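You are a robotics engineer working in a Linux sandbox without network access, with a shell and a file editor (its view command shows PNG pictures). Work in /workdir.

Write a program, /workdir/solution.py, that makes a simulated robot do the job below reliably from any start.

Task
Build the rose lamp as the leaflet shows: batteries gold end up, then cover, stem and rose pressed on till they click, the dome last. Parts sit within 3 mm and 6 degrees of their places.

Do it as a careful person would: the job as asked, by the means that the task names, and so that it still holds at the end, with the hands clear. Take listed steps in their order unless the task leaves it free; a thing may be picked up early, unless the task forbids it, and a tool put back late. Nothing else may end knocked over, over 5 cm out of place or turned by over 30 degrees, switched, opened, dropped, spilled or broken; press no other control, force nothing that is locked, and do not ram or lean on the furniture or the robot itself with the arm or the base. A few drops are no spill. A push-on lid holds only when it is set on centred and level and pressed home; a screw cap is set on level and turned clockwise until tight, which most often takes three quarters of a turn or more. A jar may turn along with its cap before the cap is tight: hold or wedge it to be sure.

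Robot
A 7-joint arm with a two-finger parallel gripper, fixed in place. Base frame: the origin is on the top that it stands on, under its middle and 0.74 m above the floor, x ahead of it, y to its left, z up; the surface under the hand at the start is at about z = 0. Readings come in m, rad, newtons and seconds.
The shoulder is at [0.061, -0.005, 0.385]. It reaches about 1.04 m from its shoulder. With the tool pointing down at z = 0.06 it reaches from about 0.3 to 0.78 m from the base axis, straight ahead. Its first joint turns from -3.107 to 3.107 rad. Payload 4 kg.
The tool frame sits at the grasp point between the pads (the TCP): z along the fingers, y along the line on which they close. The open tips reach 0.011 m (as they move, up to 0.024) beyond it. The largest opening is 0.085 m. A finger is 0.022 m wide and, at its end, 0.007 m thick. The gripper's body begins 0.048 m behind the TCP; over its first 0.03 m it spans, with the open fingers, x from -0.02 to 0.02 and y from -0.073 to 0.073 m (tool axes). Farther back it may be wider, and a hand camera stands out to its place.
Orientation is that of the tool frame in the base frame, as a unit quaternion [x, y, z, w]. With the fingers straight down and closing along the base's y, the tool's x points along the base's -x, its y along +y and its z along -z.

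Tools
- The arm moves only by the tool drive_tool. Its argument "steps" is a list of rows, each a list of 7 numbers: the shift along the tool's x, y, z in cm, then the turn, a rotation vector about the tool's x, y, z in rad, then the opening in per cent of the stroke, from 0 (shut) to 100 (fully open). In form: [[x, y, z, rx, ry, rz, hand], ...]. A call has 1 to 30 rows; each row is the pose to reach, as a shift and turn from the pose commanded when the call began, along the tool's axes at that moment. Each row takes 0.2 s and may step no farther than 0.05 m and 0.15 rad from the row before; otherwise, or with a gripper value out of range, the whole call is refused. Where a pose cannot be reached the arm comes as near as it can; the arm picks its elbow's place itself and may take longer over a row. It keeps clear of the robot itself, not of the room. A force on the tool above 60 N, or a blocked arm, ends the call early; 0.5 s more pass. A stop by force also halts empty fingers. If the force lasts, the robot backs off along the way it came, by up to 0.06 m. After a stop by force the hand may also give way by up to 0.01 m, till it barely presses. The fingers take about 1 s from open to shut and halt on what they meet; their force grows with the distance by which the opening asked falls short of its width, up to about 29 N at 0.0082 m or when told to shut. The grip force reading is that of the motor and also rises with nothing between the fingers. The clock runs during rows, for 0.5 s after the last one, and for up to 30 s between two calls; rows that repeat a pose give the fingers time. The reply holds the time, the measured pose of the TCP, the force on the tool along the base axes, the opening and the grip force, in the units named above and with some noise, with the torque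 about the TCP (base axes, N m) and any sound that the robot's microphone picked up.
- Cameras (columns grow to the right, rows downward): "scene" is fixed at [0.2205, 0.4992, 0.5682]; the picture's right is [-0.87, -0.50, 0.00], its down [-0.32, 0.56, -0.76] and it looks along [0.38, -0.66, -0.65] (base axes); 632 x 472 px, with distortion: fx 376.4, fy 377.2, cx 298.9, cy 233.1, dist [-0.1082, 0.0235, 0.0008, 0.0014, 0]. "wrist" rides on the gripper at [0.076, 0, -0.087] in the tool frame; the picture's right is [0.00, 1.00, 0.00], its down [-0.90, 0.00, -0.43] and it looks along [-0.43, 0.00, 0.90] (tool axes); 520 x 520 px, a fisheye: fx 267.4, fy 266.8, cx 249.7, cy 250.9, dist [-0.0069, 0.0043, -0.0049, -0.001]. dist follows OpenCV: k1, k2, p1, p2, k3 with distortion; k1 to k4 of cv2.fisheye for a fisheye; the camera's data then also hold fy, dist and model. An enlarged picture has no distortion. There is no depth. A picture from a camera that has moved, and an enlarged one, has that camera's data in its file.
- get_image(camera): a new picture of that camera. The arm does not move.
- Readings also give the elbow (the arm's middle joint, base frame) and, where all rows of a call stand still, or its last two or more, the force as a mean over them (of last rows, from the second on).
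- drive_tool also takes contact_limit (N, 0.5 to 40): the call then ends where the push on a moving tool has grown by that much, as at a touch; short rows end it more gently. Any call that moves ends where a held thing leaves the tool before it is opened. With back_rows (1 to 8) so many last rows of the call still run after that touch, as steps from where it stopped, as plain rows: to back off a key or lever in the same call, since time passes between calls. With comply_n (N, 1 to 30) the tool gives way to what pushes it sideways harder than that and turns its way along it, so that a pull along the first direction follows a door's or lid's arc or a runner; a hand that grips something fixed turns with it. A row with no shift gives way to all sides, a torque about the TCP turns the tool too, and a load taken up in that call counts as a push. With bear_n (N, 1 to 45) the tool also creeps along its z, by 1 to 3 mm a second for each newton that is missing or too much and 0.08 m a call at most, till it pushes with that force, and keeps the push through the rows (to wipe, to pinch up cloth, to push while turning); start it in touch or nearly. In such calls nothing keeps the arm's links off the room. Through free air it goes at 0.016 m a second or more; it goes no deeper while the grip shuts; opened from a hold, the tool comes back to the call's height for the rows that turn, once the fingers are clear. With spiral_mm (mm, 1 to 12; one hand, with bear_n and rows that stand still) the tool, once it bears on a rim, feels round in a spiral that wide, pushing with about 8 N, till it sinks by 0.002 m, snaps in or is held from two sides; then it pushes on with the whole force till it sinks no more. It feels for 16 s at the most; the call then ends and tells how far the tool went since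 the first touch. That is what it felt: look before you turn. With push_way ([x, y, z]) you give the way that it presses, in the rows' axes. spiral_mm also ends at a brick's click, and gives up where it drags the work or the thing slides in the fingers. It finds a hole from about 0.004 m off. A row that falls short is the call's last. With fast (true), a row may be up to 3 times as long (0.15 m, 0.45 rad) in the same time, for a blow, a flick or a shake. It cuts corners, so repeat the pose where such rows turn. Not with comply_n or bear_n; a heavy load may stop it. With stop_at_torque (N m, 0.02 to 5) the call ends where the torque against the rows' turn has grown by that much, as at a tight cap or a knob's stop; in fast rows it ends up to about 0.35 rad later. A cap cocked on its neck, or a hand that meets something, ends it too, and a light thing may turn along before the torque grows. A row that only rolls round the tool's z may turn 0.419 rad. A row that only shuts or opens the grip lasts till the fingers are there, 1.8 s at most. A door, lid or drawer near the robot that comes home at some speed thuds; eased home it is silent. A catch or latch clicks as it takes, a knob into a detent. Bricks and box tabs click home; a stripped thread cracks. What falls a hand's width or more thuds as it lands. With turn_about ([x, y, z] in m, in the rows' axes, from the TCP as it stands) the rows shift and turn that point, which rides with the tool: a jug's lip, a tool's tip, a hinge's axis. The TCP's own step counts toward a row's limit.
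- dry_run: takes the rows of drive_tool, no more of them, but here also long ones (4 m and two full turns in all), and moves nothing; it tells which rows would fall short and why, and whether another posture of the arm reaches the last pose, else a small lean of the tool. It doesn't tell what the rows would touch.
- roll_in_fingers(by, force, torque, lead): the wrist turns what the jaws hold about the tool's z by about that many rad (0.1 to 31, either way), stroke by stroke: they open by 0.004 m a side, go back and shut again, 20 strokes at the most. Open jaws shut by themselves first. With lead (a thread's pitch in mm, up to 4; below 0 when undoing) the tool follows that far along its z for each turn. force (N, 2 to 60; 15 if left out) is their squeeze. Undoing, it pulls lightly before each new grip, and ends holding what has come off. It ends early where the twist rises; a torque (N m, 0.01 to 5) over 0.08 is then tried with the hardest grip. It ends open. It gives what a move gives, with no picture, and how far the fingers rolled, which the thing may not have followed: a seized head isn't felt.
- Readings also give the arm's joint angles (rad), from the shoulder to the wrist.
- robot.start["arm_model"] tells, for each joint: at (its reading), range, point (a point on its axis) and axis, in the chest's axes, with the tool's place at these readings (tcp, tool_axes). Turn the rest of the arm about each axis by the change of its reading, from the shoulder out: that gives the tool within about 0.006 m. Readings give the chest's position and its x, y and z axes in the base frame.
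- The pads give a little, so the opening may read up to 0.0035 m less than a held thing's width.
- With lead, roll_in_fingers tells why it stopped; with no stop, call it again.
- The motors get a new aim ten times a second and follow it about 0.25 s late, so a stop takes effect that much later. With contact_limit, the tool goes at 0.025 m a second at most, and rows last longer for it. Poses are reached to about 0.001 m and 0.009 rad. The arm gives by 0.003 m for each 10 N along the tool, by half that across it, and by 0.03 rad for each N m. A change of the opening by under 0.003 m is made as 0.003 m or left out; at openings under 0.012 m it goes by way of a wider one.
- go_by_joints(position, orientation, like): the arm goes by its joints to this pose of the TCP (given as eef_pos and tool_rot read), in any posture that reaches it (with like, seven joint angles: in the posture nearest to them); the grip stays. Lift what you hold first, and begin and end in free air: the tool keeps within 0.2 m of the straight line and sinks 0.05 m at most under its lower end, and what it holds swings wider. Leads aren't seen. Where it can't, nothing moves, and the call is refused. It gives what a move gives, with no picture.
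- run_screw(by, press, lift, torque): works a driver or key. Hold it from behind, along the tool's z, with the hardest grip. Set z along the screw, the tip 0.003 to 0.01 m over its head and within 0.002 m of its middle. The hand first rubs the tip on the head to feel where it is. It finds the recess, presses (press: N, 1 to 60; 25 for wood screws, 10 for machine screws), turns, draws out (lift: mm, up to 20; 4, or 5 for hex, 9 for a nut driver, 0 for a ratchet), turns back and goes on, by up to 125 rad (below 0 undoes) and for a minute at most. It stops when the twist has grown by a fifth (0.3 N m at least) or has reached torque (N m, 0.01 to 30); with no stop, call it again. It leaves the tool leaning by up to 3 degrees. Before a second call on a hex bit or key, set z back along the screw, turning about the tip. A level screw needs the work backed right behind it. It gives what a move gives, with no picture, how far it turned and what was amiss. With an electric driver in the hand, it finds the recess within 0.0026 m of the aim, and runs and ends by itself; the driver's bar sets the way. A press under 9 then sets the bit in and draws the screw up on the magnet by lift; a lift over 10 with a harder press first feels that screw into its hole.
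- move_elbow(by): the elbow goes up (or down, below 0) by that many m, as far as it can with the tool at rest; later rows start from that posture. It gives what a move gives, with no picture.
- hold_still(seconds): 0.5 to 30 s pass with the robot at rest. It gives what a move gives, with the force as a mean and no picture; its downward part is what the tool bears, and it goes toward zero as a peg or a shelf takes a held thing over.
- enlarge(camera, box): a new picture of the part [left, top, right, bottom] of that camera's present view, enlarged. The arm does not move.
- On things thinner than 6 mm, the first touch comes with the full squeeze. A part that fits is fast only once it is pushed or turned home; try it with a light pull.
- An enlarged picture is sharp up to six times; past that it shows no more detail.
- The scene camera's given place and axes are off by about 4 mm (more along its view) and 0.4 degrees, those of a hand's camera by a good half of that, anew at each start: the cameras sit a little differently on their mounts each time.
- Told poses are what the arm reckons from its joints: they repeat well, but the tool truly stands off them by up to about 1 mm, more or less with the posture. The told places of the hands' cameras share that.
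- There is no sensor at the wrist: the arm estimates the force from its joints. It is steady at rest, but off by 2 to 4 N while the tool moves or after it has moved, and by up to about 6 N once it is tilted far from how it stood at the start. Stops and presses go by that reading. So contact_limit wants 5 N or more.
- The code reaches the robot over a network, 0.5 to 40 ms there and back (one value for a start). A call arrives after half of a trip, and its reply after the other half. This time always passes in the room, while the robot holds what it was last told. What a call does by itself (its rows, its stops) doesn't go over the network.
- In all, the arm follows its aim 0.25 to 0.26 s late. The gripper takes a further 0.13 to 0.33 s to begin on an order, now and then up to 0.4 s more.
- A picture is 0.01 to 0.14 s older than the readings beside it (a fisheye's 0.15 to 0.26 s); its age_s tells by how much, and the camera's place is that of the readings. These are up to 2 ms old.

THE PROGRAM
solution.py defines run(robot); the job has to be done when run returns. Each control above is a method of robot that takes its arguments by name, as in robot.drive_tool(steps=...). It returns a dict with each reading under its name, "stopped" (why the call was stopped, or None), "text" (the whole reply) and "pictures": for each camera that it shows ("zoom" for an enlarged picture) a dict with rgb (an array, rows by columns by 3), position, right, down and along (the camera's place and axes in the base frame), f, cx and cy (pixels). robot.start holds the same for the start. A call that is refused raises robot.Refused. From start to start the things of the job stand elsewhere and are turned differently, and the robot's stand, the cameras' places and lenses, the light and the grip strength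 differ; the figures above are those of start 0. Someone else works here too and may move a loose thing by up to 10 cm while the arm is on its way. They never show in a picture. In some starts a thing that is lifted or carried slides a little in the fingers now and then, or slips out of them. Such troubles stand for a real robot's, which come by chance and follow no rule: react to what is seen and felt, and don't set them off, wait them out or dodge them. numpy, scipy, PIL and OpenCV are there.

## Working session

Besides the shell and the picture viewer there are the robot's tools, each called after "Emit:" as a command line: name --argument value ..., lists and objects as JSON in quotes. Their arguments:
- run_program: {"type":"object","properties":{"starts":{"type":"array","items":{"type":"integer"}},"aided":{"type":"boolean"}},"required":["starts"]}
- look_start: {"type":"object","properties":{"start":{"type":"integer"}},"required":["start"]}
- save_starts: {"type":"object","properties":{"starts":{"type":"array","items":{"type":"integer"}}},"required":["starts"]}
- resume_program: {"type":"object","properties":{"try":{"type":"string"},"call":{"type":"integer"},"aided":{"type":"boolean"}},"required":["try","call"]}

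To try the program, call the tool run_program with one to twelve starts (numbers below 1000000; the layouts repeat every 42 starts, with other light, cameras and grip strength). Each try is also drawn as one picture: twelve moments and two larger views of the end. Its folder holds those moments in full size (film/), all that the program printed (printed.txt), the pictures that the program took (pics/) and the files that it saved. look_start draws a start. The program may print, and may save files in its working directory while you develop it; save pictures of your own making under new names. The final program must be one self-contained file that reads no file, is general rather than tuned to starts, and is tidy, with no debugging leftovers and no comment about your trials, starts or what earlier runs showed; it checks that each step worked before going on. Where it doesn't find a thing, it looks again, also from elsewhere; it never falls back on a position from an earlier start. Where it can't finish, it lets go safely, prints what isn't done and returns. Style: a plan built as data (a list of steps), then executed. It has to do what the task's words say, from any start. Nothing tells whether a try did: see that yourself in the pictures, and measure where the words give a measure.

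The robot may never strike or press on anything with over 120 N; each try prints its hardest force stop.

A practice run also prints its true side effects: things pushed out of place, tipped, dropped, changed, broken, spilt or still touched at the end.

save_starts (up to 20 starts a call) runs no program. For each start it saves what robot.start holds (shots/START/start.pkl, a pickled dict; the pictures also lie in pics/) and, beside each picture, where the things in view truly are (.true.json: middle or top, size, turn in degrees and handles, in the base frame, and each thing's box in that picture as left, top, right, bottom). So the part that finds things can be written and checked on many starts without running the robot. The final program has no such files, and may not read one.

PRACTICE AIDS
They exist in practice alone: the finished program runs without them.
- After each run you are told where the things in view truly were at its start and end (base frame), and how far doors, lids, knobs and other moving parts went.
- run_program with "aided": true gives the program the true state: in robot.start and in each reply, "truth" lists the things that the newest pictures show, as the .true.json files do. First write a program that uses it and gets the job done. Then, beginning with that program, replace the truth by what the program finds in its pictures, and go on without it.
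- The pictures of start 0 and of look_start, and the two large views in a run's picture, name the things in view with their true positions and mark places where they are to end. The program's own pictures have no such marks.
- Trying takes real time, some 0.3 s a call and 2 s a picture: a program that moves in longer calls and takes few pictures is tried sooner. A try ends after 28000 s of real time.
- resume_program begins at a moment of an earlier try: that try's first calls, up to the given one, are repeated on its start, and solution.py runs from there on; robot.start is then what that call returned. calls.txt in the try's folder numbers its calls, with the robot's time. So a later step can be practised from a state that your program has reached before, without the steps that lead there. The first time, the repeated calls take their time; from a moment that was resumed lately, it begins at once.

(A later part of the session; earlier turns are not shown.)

```bash
cd /workdir && cat src/f_find.py src/g_room.py
```

```text
# ---------------------------------------------------------------- finding things

CELL = 0.005
GRID = np.stack(np.meshgrid(np.arange(-0.2, 1.15, CELL), np.arange(-1.0, 1.0, CELL), [0.0]), -1)[:, :, 0]


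def map_of(views, colour, height=0.0):
    """A colour as seen from straight above, for what lies at this height."""
    total, count = np.zeros((2, *GRID.shape[:2]), np.float32)
    for view in views:
        pixels = view.pixels(GRID + height * UP)
        seen = view.shows(pixels) * sample(view.clear().astype(np.float32), pixels)
        total += seen * sample(view.colour(colour), pixels)
        count += seen
    return total / np.maximum(count, 1)


def match_plate(image, fields, yaws):
    """Where a pattern of rectangles (weight, x from, x to, y from, y to) fits a map best, and how well."""
    reach = int(np.hypot(*np.abs(np.array(fields)[:, 1:].reshape(-1, 2, 2)).max(axis=(0, 2))) / CELL) + 1
    offsets = CELL * np.stack(np.meshgrid(*[np.arange(-reach, reach + 1)] * 2, [0]), -1)[:, :, 0]

    def best_at(yaw):
        x, y, _ = np.moveaxis(offsets @ rot_z(yaw), -1, 0)
        pattern = sum(w * soft(np.minimum(x - x0, x1 - x), CELL / 2) * soft(np.minimum(y - y0, y1 - y), CELL / 2)
                      for w, x0, x1, y0, y1 in fields)
        score = cv2.filter2D(image, -1, pattern / pattern.clip(0).sum(), borderType=cv2.BORDER_CONSTANT)
        cell = np.unravel_index(score.argmax(), score.shape)
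        return score[cell], yaw, cell

    _, yaw, _ = max(map(best_at, yaws))
    score, yaw, cell = max(map(best_at, yaw + rad(np.arange(-4, 5))))
    return Pose(GRID[cell], rot_z(yaw)), score


def find_board(views):
    x, y, _ = BOARD
    fields = [(2, -x, x, -y, y), (-1, -x - 0.03, x + 0.03, -y - 0.03, y + 0.03)]
    return match_plate(map_of(views, "board", BOARD_TOP), fields, rad(np.arange(0, 180, 6)))


def find_table(views):
    """The cells of the grid that belong to the table's top."""
    wood = cv2.morphologyEx((map_of(views, "table") > 0.5).astype(np.uint8), cv2.MORPH_CLOSE, np.ones((3, 3)))
    borders, _ = cv2.findContours(wood, cv2.RETR_EXTERNAL, cv2.CHAIN_APPROX_NONE)
    return cv2.fillPoly(np.zeros_like(wood), sorted(borders, key=cv2.contourArea)[-1:], 1)


def find_leaflet(views, table, board):
    """The middle of the leaflet's lower edge, with y pointing to its back. It stands at one end of the board."""
    within = np.zeros_like(table)
    if table.any():
        cv2.fillConvexPoly(within, cv2.convexHull(cv2.findNonZero(table)), 1)
    within = cv2.erode(within, np.ones((5, 5))) * (np.linalg.norm(GRID - board.p, axis=2) < 0.5)
    fields = [(2, -0.21, 0.21, 0, 0.04), (-1, -0.25, 0.25, -0.03, 0.04)]
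    under = np.all(np.abs(board.inv().at(GRID)[..., :2]) < BOARD[:2], axis=2)
    image = np.where(table | under, -1, within * map_of(views, "paper")).astype(np.float32)
    return match_plate(image / 2, fields, board.yaw + np.add.outer([0, np.pi], rad(np.arange(-18, 19, 6))).ravel())


class Search:
    """Looks for parts in some pictures, leaving out what the known things account for."""

    def __init__(self, room, views, known):
        self.room, self.views, self.known = room, views, list(known)
        self.masks = {}

    def free(self, view, colour):
        if (view, colour) not in self.masks:
            taken = np.zeros(view.rgb.shape[:2], np.uint8)
            for thing in self.known:
                if colour in thing.kind.colours and (thing.middle - view.pose.p) @ view.pose.axis > 0.03:
                    window, labels = thing.kind.shape.stamp(view, thing.pose, thing.floor)
                    width = 1 + 2 * int(1 + 0.002 * view.f[0] / np.linalg.norm(thing.middle - view.pose.p))
                    mine = (thing.kind.shape.colours == colour)[labels].astype(np.uint8)
                    taken[window] |= cv2.dilate(mine, np.ones((width, width), np.uint8))
            self.masks[view, colour] = view.clear() & (taken == 0)
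        return self.masks[view, colour]

    def agreement(self, thing, view):
        """How well the colours in a picture agree with a thing, from 0 to 1; None where it can't tell."""
        if not view.shows(view.pixels(thing.middle), 8):
            return None
        shape = thing.kind.shape
        window, labels = shape.stamp(view, thing.pose, thing.floor)
        both = either = shown = drawn = 0
        for colour in thing.kind.colours:
            mine = (shape.colours == colour)[labels]
            free = self.free(view, colour)[window] & ~shape.vague[labels]
            seen = view.colour(colour)[window] * free
            area, overlap = np.count_nonzero(mine & free), seen[mine].sum()
            both, either = both + overlap, either + area + seen.sum() - overlap
            shown, drawn = shown + area, drawn + np.count_nonzero(mine)
        return both / either if shown > max(10, 0.4 * drawn) else None

    def likeness(self, thing):
        """The agreement over all pictures, leaving out the worst few: there it may be hidden."""
        scores = sorted(s for s in (self.agreement(thing, view) for view in self.views) if s is not None)
        scores = scores[len(scores) // 3:]
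        return sum(scores) / max(len(scores), min(2, len(self.views)))

    def blobs(self, view, kind):
        """The middles of the patches in a picture that have the colour and about the size of a kind."""
        colour = kind.colours[0]
        mask = ((view.colour(colour) > 0.4) & self.free(view, colour)).astype(np.uint8)
        _, _, stats, centres = cv2.connectedComponentsWithStats(mask)
        spots = view.ground(centres[1:], kind.middle / 1000)
        size = np.sqrt(stats[1:, cv2.CC_STAT_AREA]) * np.linalg.norm(spots - view.pose.p, axis=1) / view.f[0]
        return centres[1:][(size > max(0.005, 0.6e-3 * kind.bulk[-1][0])) & (size < 0.11) & (stats[1:, -1] > 12)]

    def guesses(self, name, view, pixel):
        """For each way that a part may rest under a pixel: the part, turned in the ways that differ."""
        kind = KIT[name]
        for floor in (0.0, BOARD_TOP, FELT, DECK):
            for tilt, foot, turn in kind.rests + [Rest(0, -kind.sockets[floor])] if floor in kind.sockets else kind.rests:
                R = rot_y(rad(tilt)) @ rot_z(rad(turn))
                spot = view.ground(pixel, floor + (foot + kind.middle * R[2, 2]) / 1000)
                if self.room.may_rest(spot, floor):
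                    yaws = np.arange(12) * np.pi / 6 if tilt % 180 else [0] if name != "leaf" else np.arange(8) * np.pi / 8
                    turned = [rot_z(yaw) @ R for yaw in yaws]
                    yield [Thing(name, Pose(spot - R[:, 2] * kind.middle / 1000, R), floor) for R in turned]

    def polish(self, thing):
        """Shifts and turns a guess for as long as it gets more likely."""
        best = self.likeness(thing)
        turns = thing.name == "leaf" or abs(thing.pose.axis[2]) < 0.95
        moves = [(0.002, 0, 0), (0, 0.002, 0), (0, 0, 0.16)][:3 if turns else 2]
        for scale, move, sign in product((1, 1, 0.5), moves, (1, -1)):
            x, y, yaw = scale * sign * np.array(move)
            for _ in range(4):
                about = Pose(thing.middle)
                other = Thing(thing.name, about @ Pose([x, y, 0], rot_z(yaw)) @ about.inv() @ thing.pose, thing.floor)
                score = self.likeness(other)
                if score <= best:
                    break
                best, thing = score, other
        return best, thing

    def candidates(self, name, near=None, radius=0.03):
        """The likely places of a kind, best first, each with its likeness."""
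        found, tried = [], set()
        for view in self.views:
            for pixel in self.blobs(view, KIT[name]):
                for turned in self.guesses(name, view, pixel):
                    spot = turned[0].middle
                    cell = (*np.round(spot / [0.004, 0.004, 0.001]), round(turned[0].pose.axis[2], 1))
                    if cell in tried or (near is not None and np.linalg.norm((spot - near)[:2]) > radius):
                        continue
                    score, k = max((self.agreement(thing, view) or 0, k) for k, thing in enumerate(turned))
                    if score > 0.15:
                        tried.add(cell)
                        found.append((self.likeness(turned[k]), turned[k]))
        chosen = []
        for score, thing in sorted(found, key=lambda pair: -pair[0]):
            if score > 0.12 and len(chosen) < 4 + 2 * KIT[name].count and not any(
                    np.all(np.abs(thing.middle - other.middle) < [0.01, 0.01, 0.001])
                    and abs(thing.pose.axis[2] - other.pose.axis[2]) < 0.2 for other in chosen):
                chosen.append(thing)
        return sorted(map(self.polish, chosen), key=lambda pair: -pair[0])

    def accept(self, thing):
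        self.known.append(thing)
        self.masks = {key: mask for key, mask in self.masks.items() if key[1] not in thing.kind.colours}


# ---------------------------------------------------------------- the room and the ways through it

SHELF = np.array([0.0, -0.02, 0.7])  # its lower front edge, in the leaflet's axes


class Room:
    """What is known to stand where."""

    def __init__(self, chain):
        self.chain = chain
        self.board = self.leaflet = self.table = None
        self.things = []
        self.held = self.grasp = None

    @property
    def base(self):
        return next((thing for thing in self.things if thing.name == "base"), None)

    def loose(self, name):
        return [thing for thing in self.things if thing.name == name and thing.seat is None]

    def fitted(self):
        return [thing for thing in self.things if thing.seat is not None]

    def missing(self, name):
        return KIT[name].count - sum(thing.name == name for thing in self.things)

    def set_base(self, pose):
        self.base.pose = pose
        for thing in self.fitted():
            thing.pose = pose @ thing.seat

    def fixtures(self):
        """The table, the robot's stand, the board, and the leaflet with the wall and the shelf behind it."""
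        stand = Pose(self.chain.shoulder * [1, 1, 0])
        solids = [solid(ORIGIN, (-3, -3, -1), (3, 3, 0)), solid(stand, (-0.14, -0.14, 0), (0.14, 0.14, 0.05), True),
                  solid(stand, (-0.07, -0.07, 0), (0.07, 0.07, 0.45), True),
                  solid(self.board, -BOARD, BOARD + BOARD_TOP * UP)]
        if self.leaflet:
            slope = self.leaflet @ Pose([0, 0, 0], spin([rad(55), 0, 0]))
            shelf = np.vstack([solid(self.leaflet @ Pose(SHELF, spin([turn, 0, 0])), (-3, 0, -3), (3, 3, 3))
                               for turn in rad([0, 45, 90])])[[0, 1, 4, 7]]
            solids += [solid(slope, (-0.235, -0.01, -0.3), (0.235, 0.335, 0.004)),
                       solid(self.leaflet, (-3, 0.18, -1), (3, 2, 2)), shelf]
        return solids

    def solids(self, *without):
        standing = [thing for thing in self.things if thing not in (self.held, *without)]
        return self.fixtures() + [s for thing in standing for s in thing.solids()]

    def screens(self, thing):
        """The solids that may hide a thing."""
        return self.solids(thing, *[other for other in self.things if other.name == "dome"])[3:]

    def load(self):
        """Points on what is held, in the tool's axes."""
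        return self.grasp.tool.inv().at(self.held.points()) if self.held else None

    def may_rest(self, spot, floor):
        """Whether there is something of this height under a spot."""
        if np.hypot(spot[0], spot[1]) > 1.05:
            return False
        if self.leaflet:
            x, y, _ = self.leaflet.inv().at(spot)
            if y > (0.002 if abs(x) < 0.23 else 0.19):
                return False
        if floor in (FELT, DECK):
            away = np.linalg.norm((spot - self.base.pose.p)[:2]) if self.base else 1.0
            return away < 0.028 if floor == DECK else 0.024 < away < 0.055
        beyond = np.max(np.abs(self.board.inv().at(spot)[:2]) - BOARD[:2])
        return (beyond < 0) == (floor == BOARD_TOP)

    def clearance(self, obstacles, tool, opening, load=None):
        """The room to spare round the hand and round a load, given as points in the tool's axes.
        It is below 0 where the arm doesn't reach or the forearm has no room."""
        if self.chain.joints(tool) is None or any(obstacles.gap(self.chain.forearm(tool)) < np.linspace(0.09, 0.06, 9)):
            return -1.0
        points, needs = hand_points(round(opening, 3))
        gap = np.min(obstacles.gap(tool.at(points)) - needs)
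        return gap if load is None else min(gap, obstacles.gap(tool.at(load)).min())

    def leeway(self, path):
        """How far the elbow may stray along a path without coming near the shelf."""
        elbows = [self.chain.elbow(q) for q in map(self.chain.joints, path) if q is not None]
        gap = SHELF[1] - max((self.leaflet.inv().at(elbow)[1] for elbow in elbows), default=0)
        return np.clip(gap - 0.1, 0.025, 0.07)

    def ascent(self, pose, height, stride=0.02):
        """Poses that lead up to a height, drawn toward the arm's base where its reach runs out."""
        path = [pose]
        for step in line(pose, pose.raised(height - pose.p[2]), stride) if height > pose.p[2] else []:
            pose = pose.raised(step.p[2] - pose.p[2])
            while self.chain.stretch(pose) > 0.986:
                pose = pose.moved(0.002 * level(self.chain.inward(pose.p)))
            path.append(pose)
        return path

    def hop(self, start, end, opening, lowest):
        """Poses that lead up, across at the lowest height that is clear, and down again."""
        obstacles, load = Solids(self.solids()), self.load()
        for height in np.arange(max(lowest, min(start.p[2], end.p[2])), 0.4, 0.015):
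            up, down = self.ascent(start, height), self.ascent(end, height)[::-1]
            across = self.chain.arc(up[-1], down[0])
            if across and all(self.clearance(obstacles, pose, opening, load) > 0.012 for pose in up[1:][-1:] + across[::-1]):
                return (up[1:] + up[-1:] if up[1:] else []) + across + down + down[1:][-1:]
        return None

    def route(self, start, end, opening, lowest=0.0):
        """A clear way in one hop or else in two, by a place nearer to the arm's base. None where there is none."""
        path = self.hop(start, end, opening, lowest)
        across = not path and self.chain.arc(start, end)
        for pull, share, height in product((0.0, 0.08, 0.16, 0.24), (0.5, 0.2, 0.8), (0.22, 0.3)) if across else []:
            on_way = across[int(share * len(across))]
            via = on_way.raised(height - on_way.p[2]).moved(pull * level(self.chain.inward(on_way.p)))
            if self.chain.ease(via) > 0.1 and self.clearance(Solids(self.solids()), via, opening, self.load()) > 0.02:
                first = self.hop(start, via, opening, lowest)
                second = first and self.hop(via, end, opening, lowest)
                if second:
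                    return first + second
        return path

    def viewpoints(self, point, distances, here, opening, sights=(), thing=None):
        """Tool poses from which the camera sees a point, the best first: near, and aslant, and from
        another side than the earlier sights, and not along a leaf's edge."""
        inward, now = self.chain.inward(point), self.chain.joints(here)
        obstacles, screens, load = Solids(self.solids()), Solids(self.screens(thing)), self.load()
        options = []
        leans = [(0, lean, 0) for lean in (0, 0.35, 0.7, -0.17, -0.35)] + list(product((-0.3, 0.3), (0, -0.25), [0]))
        for distance, lean, turn in product(distances, leans, np.arange(-2.4, 2.5, 0.4)):
            R = rot_z(inward) @ spin(lean) @ aim(turn)
            tool = Pose(point - distance * R[:, 2], R)
            ease = self.chain.ease(tool)
            if ease > 0.15:
                eye = tool.at(CAMERA.p)
                sight = unit(point - eye)
                cost = (8 * distance + 0.5 * abs(lean[1]) + 2 * abs(lean[0]) + max(0, 0.5 - ease)
                        + 2 * max(0, 0.4 - angle_between(sight, -UP))
                        + 3 * sum(max(0, 0.75 - angle_between(sight, other)) for other in sights)
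                        + (0 if now is None else 0.1 * np.abs(self.chain.joints(tool) - now).sum())
                        + 2 * screens.hide(eye, point[None] + 0.004 * UP)[0])
                if thing and thing.name == "leaf":
                    cost += 4 * max(0, 0.5 - abs(sight @ thing.pose.R[:, 0]))
                options.append((cost, len(options), tool))
        return (tool for _, _, tool in sorted(options) if self.clearance(obstacles, tool, opening, load) > 0.015)

    def table_spots(self, apart):
        """Spots all over the table, as far as the arm reaches."""
        inside = cv2.distanceTransform(self.table, cv2.DIST_L2, 3) * CELL > 0.05
        away = np.linalg.norm((GRID - self.chain.shoulder)[..., :2], axis=2)
        spots = spread(GRID[::4, ::4][(inside & (away > 0.3) & (away < 0.8))[::4, ::4]], apart)
        return sorted(spots, key=lambda spot: wrap(self.chain.inward(spot) + np.pi))

    def free_spots(self, thing):
        """Places on the bare table, easy to reach and with room round them, the handiest first."""
        inside = cv2.distanceTransform(self.table, cv2.DIST_L2, 3) * CELL
        spots, inside = GRID[::6, ::6].reshape(-1, 3), inside[::6, ::6].ravel()
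        room = np.minimum(Solids(self.solids(thing)[1:]).gap(spots + 0.01 * UP), inside)
        cost = (4 * np.abs(np.linalg.norm((spots - self.chain.shoulder)[:, :2], axis=1) - 0.52)
                + np.linalg.norm(spots - thing.centre, axis=1) + 12 * np.maximum(0, 0.09 - room))
        return spread([spots[k] for k in np.argsort(cost) if room[k] > thing.radius + 0.015][:80], 0.08)[:4]
```

```bash
cd /workdir && cat src/h_plan.py src/i_scout.py
```

```text
# ---------------------------------------------------------------- choosing grasps

Grasp = namedtuple("Grasp", "tool width cost")  # the tool's pose in the part's axes
Stance = namedtuple("Stance", "cost tool opening")  # the tool's pose in the room, and how far the fingers may open
Move = namedtuple("Move", "cost grasp stance end")  # with the stance that comes next, and the part's pose at the end
HOP = 0.04  # the hand comes down on a stance, and leaves it, from this height


@lru_cache(maxsize=None)
def grasps_of(name):
    """All the ways to hold a kind of part."""
    grasps = []
    for grip in KIT[name].grips:
        width, depth = grip.width / 1000, grip.depth / 1000
        if grip.turn is None:
            for share, aside, side in product((1, 0.5), (0, 0.005, -0.005), (1, -1)):
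                R = np.column_stack([[0, side, 0], [0, 0, side], [1, 0, 0]])
                place = [share * depth - tip_reach(width), aside, width / 2]
                grasps.append(Grasp(Pose(place, R), width, 1.8 - 0.4 * share + 20 * abs(aside)))
            continue
        span, window = np.array(grip.span) / 1000, np.array(grip.window) / 1000
        for pitch in rad(np.arange(-170, 181, 10)):
            R = aim(0, pitch)
            tip = span.mean() * UP + 0.009 * R[:, 2]
            rise, side = PAD * abs(np.sin(pitch)), np.sign(pitch)
            tip[2] = np.clip(tip[2], window[0] + rise, max(window[0] + rise, window[1] - rise))
            if abs(np.sin(pitch)) > 0.49:
                tip[0] = side * min(side * tip[0], depth - PAD * abs(np.cos(pitch)))
            x, _, z = ((np.linspace(*span, 40)[:, None] * UP - tip) @ R).T
            touch = np.mean((np.abs(x) < PAD) & (z < 0) & (z > -0.036)) * np.ptp(span)
            if touch > min(0.006, 1.5 * depth):
                tool = Pose([0, 0, 0], rot_z(rad(grip.turn))) @ Pose(tip - tip_reach(width) * R[:, 2], R)
                grasps.append(Grasp(tool, width, 0.002 / min(touch, 0.012) + 0.3 * max(0, 4.5 - grip.depth)))
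    return grasps


@lru_cache(maxsize=None)
def turns_about_z(count):
    return np.array([rot_z(2 * np.pi * k / count) for k in range(count)])


class Planner:
    """Finds the grasp and the arm's stances to move one part from a pose to another.
    It may reckon without another part, and with some slack where the fingers could brush past things."""

    def __init__(self, room, thing, without=None, slack=0.0):
        self.room, self.thing, self.slack = room, thing, slack
        self.obstacles = Solids(room.solids(thing, without))
        self.reachable, self.best = {}, {}

    def options(self, grasp, pose):
        """The tool poses within reach that have this grasp on the part, each with a cost, cheapest first."""
        if (grasp, pose) not in self.reachable:
            if self.thing.name == "leaf":
                turns = turns_about_z(2)
            else:
                count = 24 if abs(pose.axis[2]) > 0.9 else 72
                turns = rot_z(np.arctan2(pose.R[2, 1], pose.R[2, 0])) @ turns_about_z(count)
            turned = pose.R @ turns
            _, roll, down = (turned[:, 2] @ grasp.tool.R).T
            options = []
            for k in np.flatnonzero((np.abs(roll) < 0.3) & (down < 0.02)):
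                tool = Pose(pose.p, turned[k]) @ grasp.tool
                ease = self.room.chain.ease(tool)
                if ease > 0.1:
                    lean = angle_between(tool.axis, -UP)
                    options.append((lean ** 2 + 2 * abs(roll[k]) + 2 * max(0, 0.3 - ease) + 0.15 * max(0, 1 - ease), tool))
            self.reachable[grasp, pose] = sorted(options, key=lambda option: option[0])
        return self.reachable[grasp, pose]

    def stance(self, grasp, pose):
        """The best of the options that keeps clear of all else, or None."""
        if (grasp, pose) not in self.best:
            best = None
            for cost, tool in self.options(grasp, pose):
                if best and cost >= best.cost:
                    break
                if self.room.clearance(self.obstacles, tool, grasp.width) < -self.slack:
                    continue
                for spare, worry in ((0.016, 0.0), (0.007, 0.3)):
                    gap = min(self.room.clearance(self.obstacles, tool.raised(height), grasp.width + spare)
                              for height in (0.003, 0.02, HOP))
                    total = cost + worry + 1.5 * max(0, 1 - gap / 0.0045)
                    if gap > 0.001 - self.slack and (best is None or total < best.cost):
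                        best = Stance(total, tool, grasp.width + spare)
                    if gap > 0.004:
                        break
            self.best[grasp, pose] = best
        return self.best[grasp, pose]

    def move(self, start, end, limit=np.inf):
        """The cheapest move between two poses of the part (from None: as it is held) that costs less than the limit."""
        grasps, poses = (grasps_of(self.thing.name), [start, end]) if start else ([self.room.grasp], [end])
        bounds = [(grasp.cost + sum(self.options(grasp, pose)[0][0] for pose in poses), grasp)
                  for grasp in grasps if all(self.options(grasp, pose) for pose in poses)]
        best = None
        for bound, grasp in sorted(bounds, key=lambda pair: pair[0]):
            if bound < limit and all(self.stance(grasp, pose) for pose in poses):
                stances = [self.stance(grasp, pose) for pose in poses]
                cost = grasp.cost + sum(stance.cost for stance in stances)
                if cost < limit:
                    limit, best = cost, Move(cost, grasp, stances[0], end)
        return best

    def resting_poses(self):
        """Poses in which the part may be put down on the free table."""
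        poses = []
        for spot, (tilt, foot, turn) in product(self.room.free_spots(self.thing), self.thing.kind.rests):
            for yaw in np.arange(12) * np.pi / 6 if tilt % 180 else [0]:
                R = rot_z(yaw) @ rot_y(rad(tilt)) @ rot_z(rad(turn))
                poses.append(Pose(spot + foot / 1000 * UP - R[:, 2] * [1, 1, 0] * self.thing.length / 2, R))
        return poses

    def next_move(self, seat):
        """Straight to the seat or, where there is none or that is too awkward, to a handy pose on the table."""
        start = None if self.thing is self.room.held else self.thing.pose
        best = seat and self.move(start, seat)
        limit = best.cost - 0.7 if best else np.inf
        if limit < 1.8:
            return best
        for rest in self.resting_poses():
            first = self.move(start, rest, limit)
            if first:
                second = seat and self.move(rest, seat, limit - first.cost)
                total = first.cost + (second.cost if second else 20 + 5 * angle_between(rest.axis, UP))
                if total < limit:
                    best, limit = first, total
        return best


# ---------------------------------------------------------------- looking round

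HIGH = 0.19  # at this height the empty hand passes over every part, wherever that stands
NARROW = 0.016  # fingers that are open this far hide little
Fit = namedtuple("Fit", "score likeness pose floor")


class Scout:
    """Takes the hand through the room and keeps what is known of the room true."""

    def __init__(self, robot):
        self.arm = Arm(robot)
        self.eye = Eye(self.arm)
        self.room = Room(self.arm.chain)
        self.calibrated = False
        self.searches = 0  # how often the whole table was searched in vain

    def travel(self, goal, path=None):
        arm = self.arm
        path = path or self.room.route(arm.pose, goal, arm.opening)
        if path is None:
            raise Trouble("no clear way leads there")
        arm.sweep(path, self.room.leeway(path))
        if np.linalg.norm(arm.pose.p - goal.p) > 0.002:
            arm.go(goal)
        if np.linalg.norm(arm.pose.p - goal.p) > 0.005 or angle_between(arm.pose.R[0], goal.R[0]) > 0.05:
            raise Trouble("the arm did not get there")

    def visit(self, point, distances, sights=(), thing=None, lowest=0.0):
        """Goes to where the camera sees a point. Gives the line of sight, or None where there is no such place."""
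        arm = self.arm
        for tool, _ in zip(self.room.viewpoints(point, distances, arm.pose, arm.opening, sights, thing), range(8)):
            path = self.room.route(arm.pose, tool, arm.opening, lowest)
            if path:
                self.travel(tool, path)
                return unit(point - tool.at(CAMERA.p))
        return None

    def masked(self, view):
        """A picture in which what is held counts as part of the hand, unless it is of glass."""
        room = self.room
        if room.held and room.held.name != "dome":
            room.held.pose = self.arm.pose @ room.grasp.tool.inv()
            view.hand += room.held.solids()
        return view

    def overviews(self, spots):
        """Whole pictures from high over some spots."""
        views = []
        for spot in spots:
            if self.visit(spot * [1, 1, 0], (0.22, 0.27, 0.32), lowest=HIGH) is not None:
                views.append(self.masked(self.eye.whole()))
        return views

    def close_views(self, thing, point, radius, count=2):
        """Enlarged pictures of the place round a point, from different sides."""
        views, sights = [], []
        for k in range(count):
            distances = (0.19, 0.24) if k == 2 else (0.075, 0.1, 0.13, 0.17, 0.22, 0.3)
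            far = np.linalg.norm((self.arm.pose.p - point)[:2]) > 0.15
            sight = self.visit(point, distances, sights, thing, HIGH * far)
            if sight is not None:
                sights.append(sight)
                views.append(self.masked(self.eye.zoom(point, radius)))
        return views

    def find_fixtures(self):
        """Finds the table, the board and the leaflet, keeping above the leaflet and below the shelf."""
        arm, room, chain = self.arm, self.room, self.arm.chain
        pictures = arm.robot.start["pictures"]
        board, score = find_board([View(pictures["scene"]), self.eye.view(pictures["wrist"])])
        bearing = chain.inward(board.p if score > 0.5 else arm.pose.p) + np.pi
        arm.asked = NARROW
        views = []
        for reach, turns in ((0.5, (-0.25, 0.0, 0.25)), (0.38, (0.8, 0.4, -0.4, -0.8))):
            for turn in turns:
                spot = chain.shoulder * [1, 1, 0] + reach * level(bearing + turn) + 0.29 * UP
                station = Pose(spot, aim(chain.inward(spot) - 1.2 * np.sign(turn)))
                arm.sweep(chain.arc(arm.pose, station, arm.q) + [station], 0.04)
                views.append(self.eye.whole())
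            room.table = find_table(views)
            room.board, score = find_board(views)
            room.leaflet, other = find_leaflet(views, room.table, room.board)
            if min(score, other) > 0.55:
                self.place_board(views)
                return views
        raise Trouble("the parts board and the leaflet are not to be seen")

    def place_board(self, views):
        room = self.room
        blockers = [s for thing in room.things if thing is not room.held for s in thing.solids()]
        for again in (False, True):
            pose, score = find_board(views) if again else (room.board, 1.0)
            pose, share = fit_outline(BOARD_SHAPE, pose, views, [0.005, 0.005, 1e-5, 1e-5, 1e-5, 0.03], blockers=blockers)
            if score > 0.55 and share > 0.4:
                room.board = pose
                return

    def search(self, views, thing=None):
        return Search(self.room, views, [other for other in self.room.things if other not in (thing, self.room.held)])

    def refit(self, thing, views, reach=0.005, mount=None, propped=False):
        """Corrects the pose of a resting thing by its outline. Gives the share of the outline that is seen.
        Its height and its tilt stay as they are, unless it may be propped on something."""
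        turns = thing.name in ("base", "leaf") or abs(thing.pose.axis[2]) < 0.95
        yaw = (0.03 if thing.name == "base" else 0.15) if turns else 1e-4
        leeway = [0.004, 0.004, 0.004, 0.15, 0.15, yaw] if propped else [0.004, 0.004, 1e-5, 1e-4, 1e-4, yaw]
        pose, share = fit_outline(thing.kind.shape, thing.pose, views, leeway, Pose(thing.centre), reach,
                                  self.room.screens(thing), mount)
        if thing.name == "base":
            self.room.set_base(pose)
        thing.pose = pose
        return share

    def locate(self, thing, views):
        """Gives a thing the pose, of those near its own, that suits the pictures best in colours and outline.
        Tells how well the colours agree."""
        search = self.search(views, thing)
        options = [search.polish(thing)] + search.candidates(thing.name, thing.middle, thing.radius + 0.03)
        options.sort(key=lambda pair: -pair[0])

        def try_out(pose, floor, propped=False):
            thing.pose, thing.floor = pose, floor
            share = self.refit(thing, views, 0.008 if thing.name == "base" else 0.005, propped=propped)
            likeness = search.likeness(thing)
            return Fit(likeness + share, likeness, thing.pose, floor)

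        starts = [(other.pose, other.floor) for score, other in options[:5] if score >= 0.6 * options[0][0]]
        best = max((try_out(*start) for start in starts), key=lambda fit: fit.score)
        if thing.name not in ("base", "dome"):
            free = try_out(best.pose, best.floor, True)
            differs = angle_between(free.pose.axis, best.pose.axis) > 0.12 or abs((free.pose.p - best.pose.p)[2]) > 0.003
            if differs and free.score > best.score + 0.1:
                best = free
        thing.pose, thing.floor = best.pose, best.floor
        return best.likeness

    def turn_base(self, views):
        """Finds how the base is turned: by its empty wells and slots, which are darker than what lies
        beside them, and by what stands in the others."""
        room, search = self.room, Search(self.room, views, [])
        fitted = room.fitted()
        covered = any(thing.name == "cover" for thing in fitted)
        shown = [thing for thing in fitted if thing.name == "leaf" or (thing.name == "battery" and not covered)]
        holes = [np.outer([1, 0.96, 1.04, 0.87, 1.13], slot) + FELT * UP for slot in SLOTS]
        if not covered:
            holes += [np.array([rot_z(rad(turn)) @ well for turn in (0, -8, 8, -60, 60)]) + DECK * UP for well in WELLS]
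        holes = [hole for hole in holes if all(np.linalg.norm((hole[0] - thing.seat.p)[:2]) > 0.005 for thing in fitted)]
        poses = [Pose(room.base.pose.p, rot_z(yaw)) for yaw in rad(np.arange(0, 360, 2))]
        scores = np.array([sum(search.likeness(Thing(thing.name, pose @ thing.seat)) for thing in shown) for pose in poses])
        for view, hole in product(views, holes):
            points = np.array([pose.at(hole) for pose in poses])
            hidden = Solids(view.hand + room.screens(room.base)).hide(view.pose.p, points.reshape(-1, 3))
            light = np.log(sample(hues(view.rgb)[2], view.pixels(points)))
            darker = np.clip(light[:, 3:].min(axis=1) - light[:, :3].min(axis=1), 0, 0.7)
            scores = scores + darker * ~hidden.reshape(len(poses), -1).any(axis=1) / len(views)
        room.set_base(poses[np.argmax(sum(np.roll(scores, k) for k in (-2, -1, 0, 1, 2)))])

    def turn_stem(self, stem, views):
        """Puts a lying stem the right way round: its light is paler than its plug."""
        ends = [stem.pose.at(np.linspace(*span, 8)[:, None] * UP) for span in ((0.003, 0.009), (0.035, 0.041))]
        plug, light = (np.mean([np.median(sample(view.rgb, view.pixels(end)[None])) for view in views]) for end in ends)
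        if plug > light:
            stem.pose = stem.pose @ Pose(stem.length * UP, rot_y(np.pi))

    def measure(self, thing):
        """Looks closely at a thing and corrects its pose. One that isn't there is forgotten."""
        first = thing.name == "base" and not self.calibrated
        before, fresh = thing.pose, not thing.views
        for _ in range(3):
            aimed = thing.centre
            thing.views = views = self.close_views(thing, aimed, thing.radius + 0.015, 4 if first else 2 + min(thing.misses, 2))
            likeness = self.locate(thing, views) if views else 0.0
            if likeness < 0.25:
                break
            if np.linalg.norm(thing.centre - aimed) > 0.012:
                continue
            if thing.name == "base":
                self.room.set_base(Pose(thing.pose.p, before.R))
                if fresh or np.linalg.norm(thing.pose.p - before.p) > 0.003:
                    self.turn_base(views)
            if self.refit(thing, views, mount=self.eye.mount if first else None) < 0.12 or likeness < 0.35:
                break
            self.calibrated |= first
            if thing.name == "stem" and abs(thing.pose.axis[2]) < 0.7:
                self.turn_stem(thing, views)
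            return True
        self.room.things.remove(thing)
        return False

    def is_there(self, thing, view):
        """Whether a close picture shows a thing where it is thought to be, as far as it can tell."""
        search = self.search([view], thing)
        score, found = search.polish(thing)
        near = np.linalg.norm(found.middle - thing.middle) < 0.005
        return search.agreement(thing, view) is None or (score > 0.25 and near)

    def find_missing(self, views):
        """Adds the parts that the pictures show and the room lacks, and looks closely at the doubtful ones."""
        room, search, doubtful = self.room, self.search(views), []
        for name in KIT:
            for score, thing in search.candidates(name) if room.missing(name) else []:
                apart = all(Solids(other.solids()).gap(thing.middle[None])[0] > 0.004
                            for other in room.things if other.seat is None and other is not room.held)
                if score > 0.28 and apart and room.missing(name):
                    room.things.append(thing)
                    search.accept(thing)
                    if score < 0.45 or name == "base" or len(views) == 1:
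                        doubtful.append(thing)
        for thing in doubtful:
            self.measure(thing)

    def take_stock(self, views=()):
        """Checks that the board and every part are where they were, and looks for whatever isn't."""
        room = self.room
        resting = [thing for thing in room.things if thing.seat is None and thing is not room.held]
        if resting:
            views = self.overviews(spread([room.board.p] + [thing.centre for thing in resting], 0.2))
            self.place_board(views)
        for thing in resting:
            search = self.search(views, thing)
            if max((search.agreement(thing, view) or 0 for view in views), default=0) < 0.3:
                self.measure(thing)
        corners = room.board.at([[x * BOARD[0], y * BOARD[1], 0] for x, y in ((1, 1), (1, -1), (-1, -1), (-1, 1))])
        for spots in (corners, None, room.table_spots(0.25), None, room.table_spots(0.15)):
            if not any(map(room.missing, KIT)):
                break
            views = [*views, *self.overviews([] if spots is None else spots)][-16:]
            self.find_missing([self.eye.scene()] if spots is None else views)
        self.searches += any(map(room.missing, KIT))
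```

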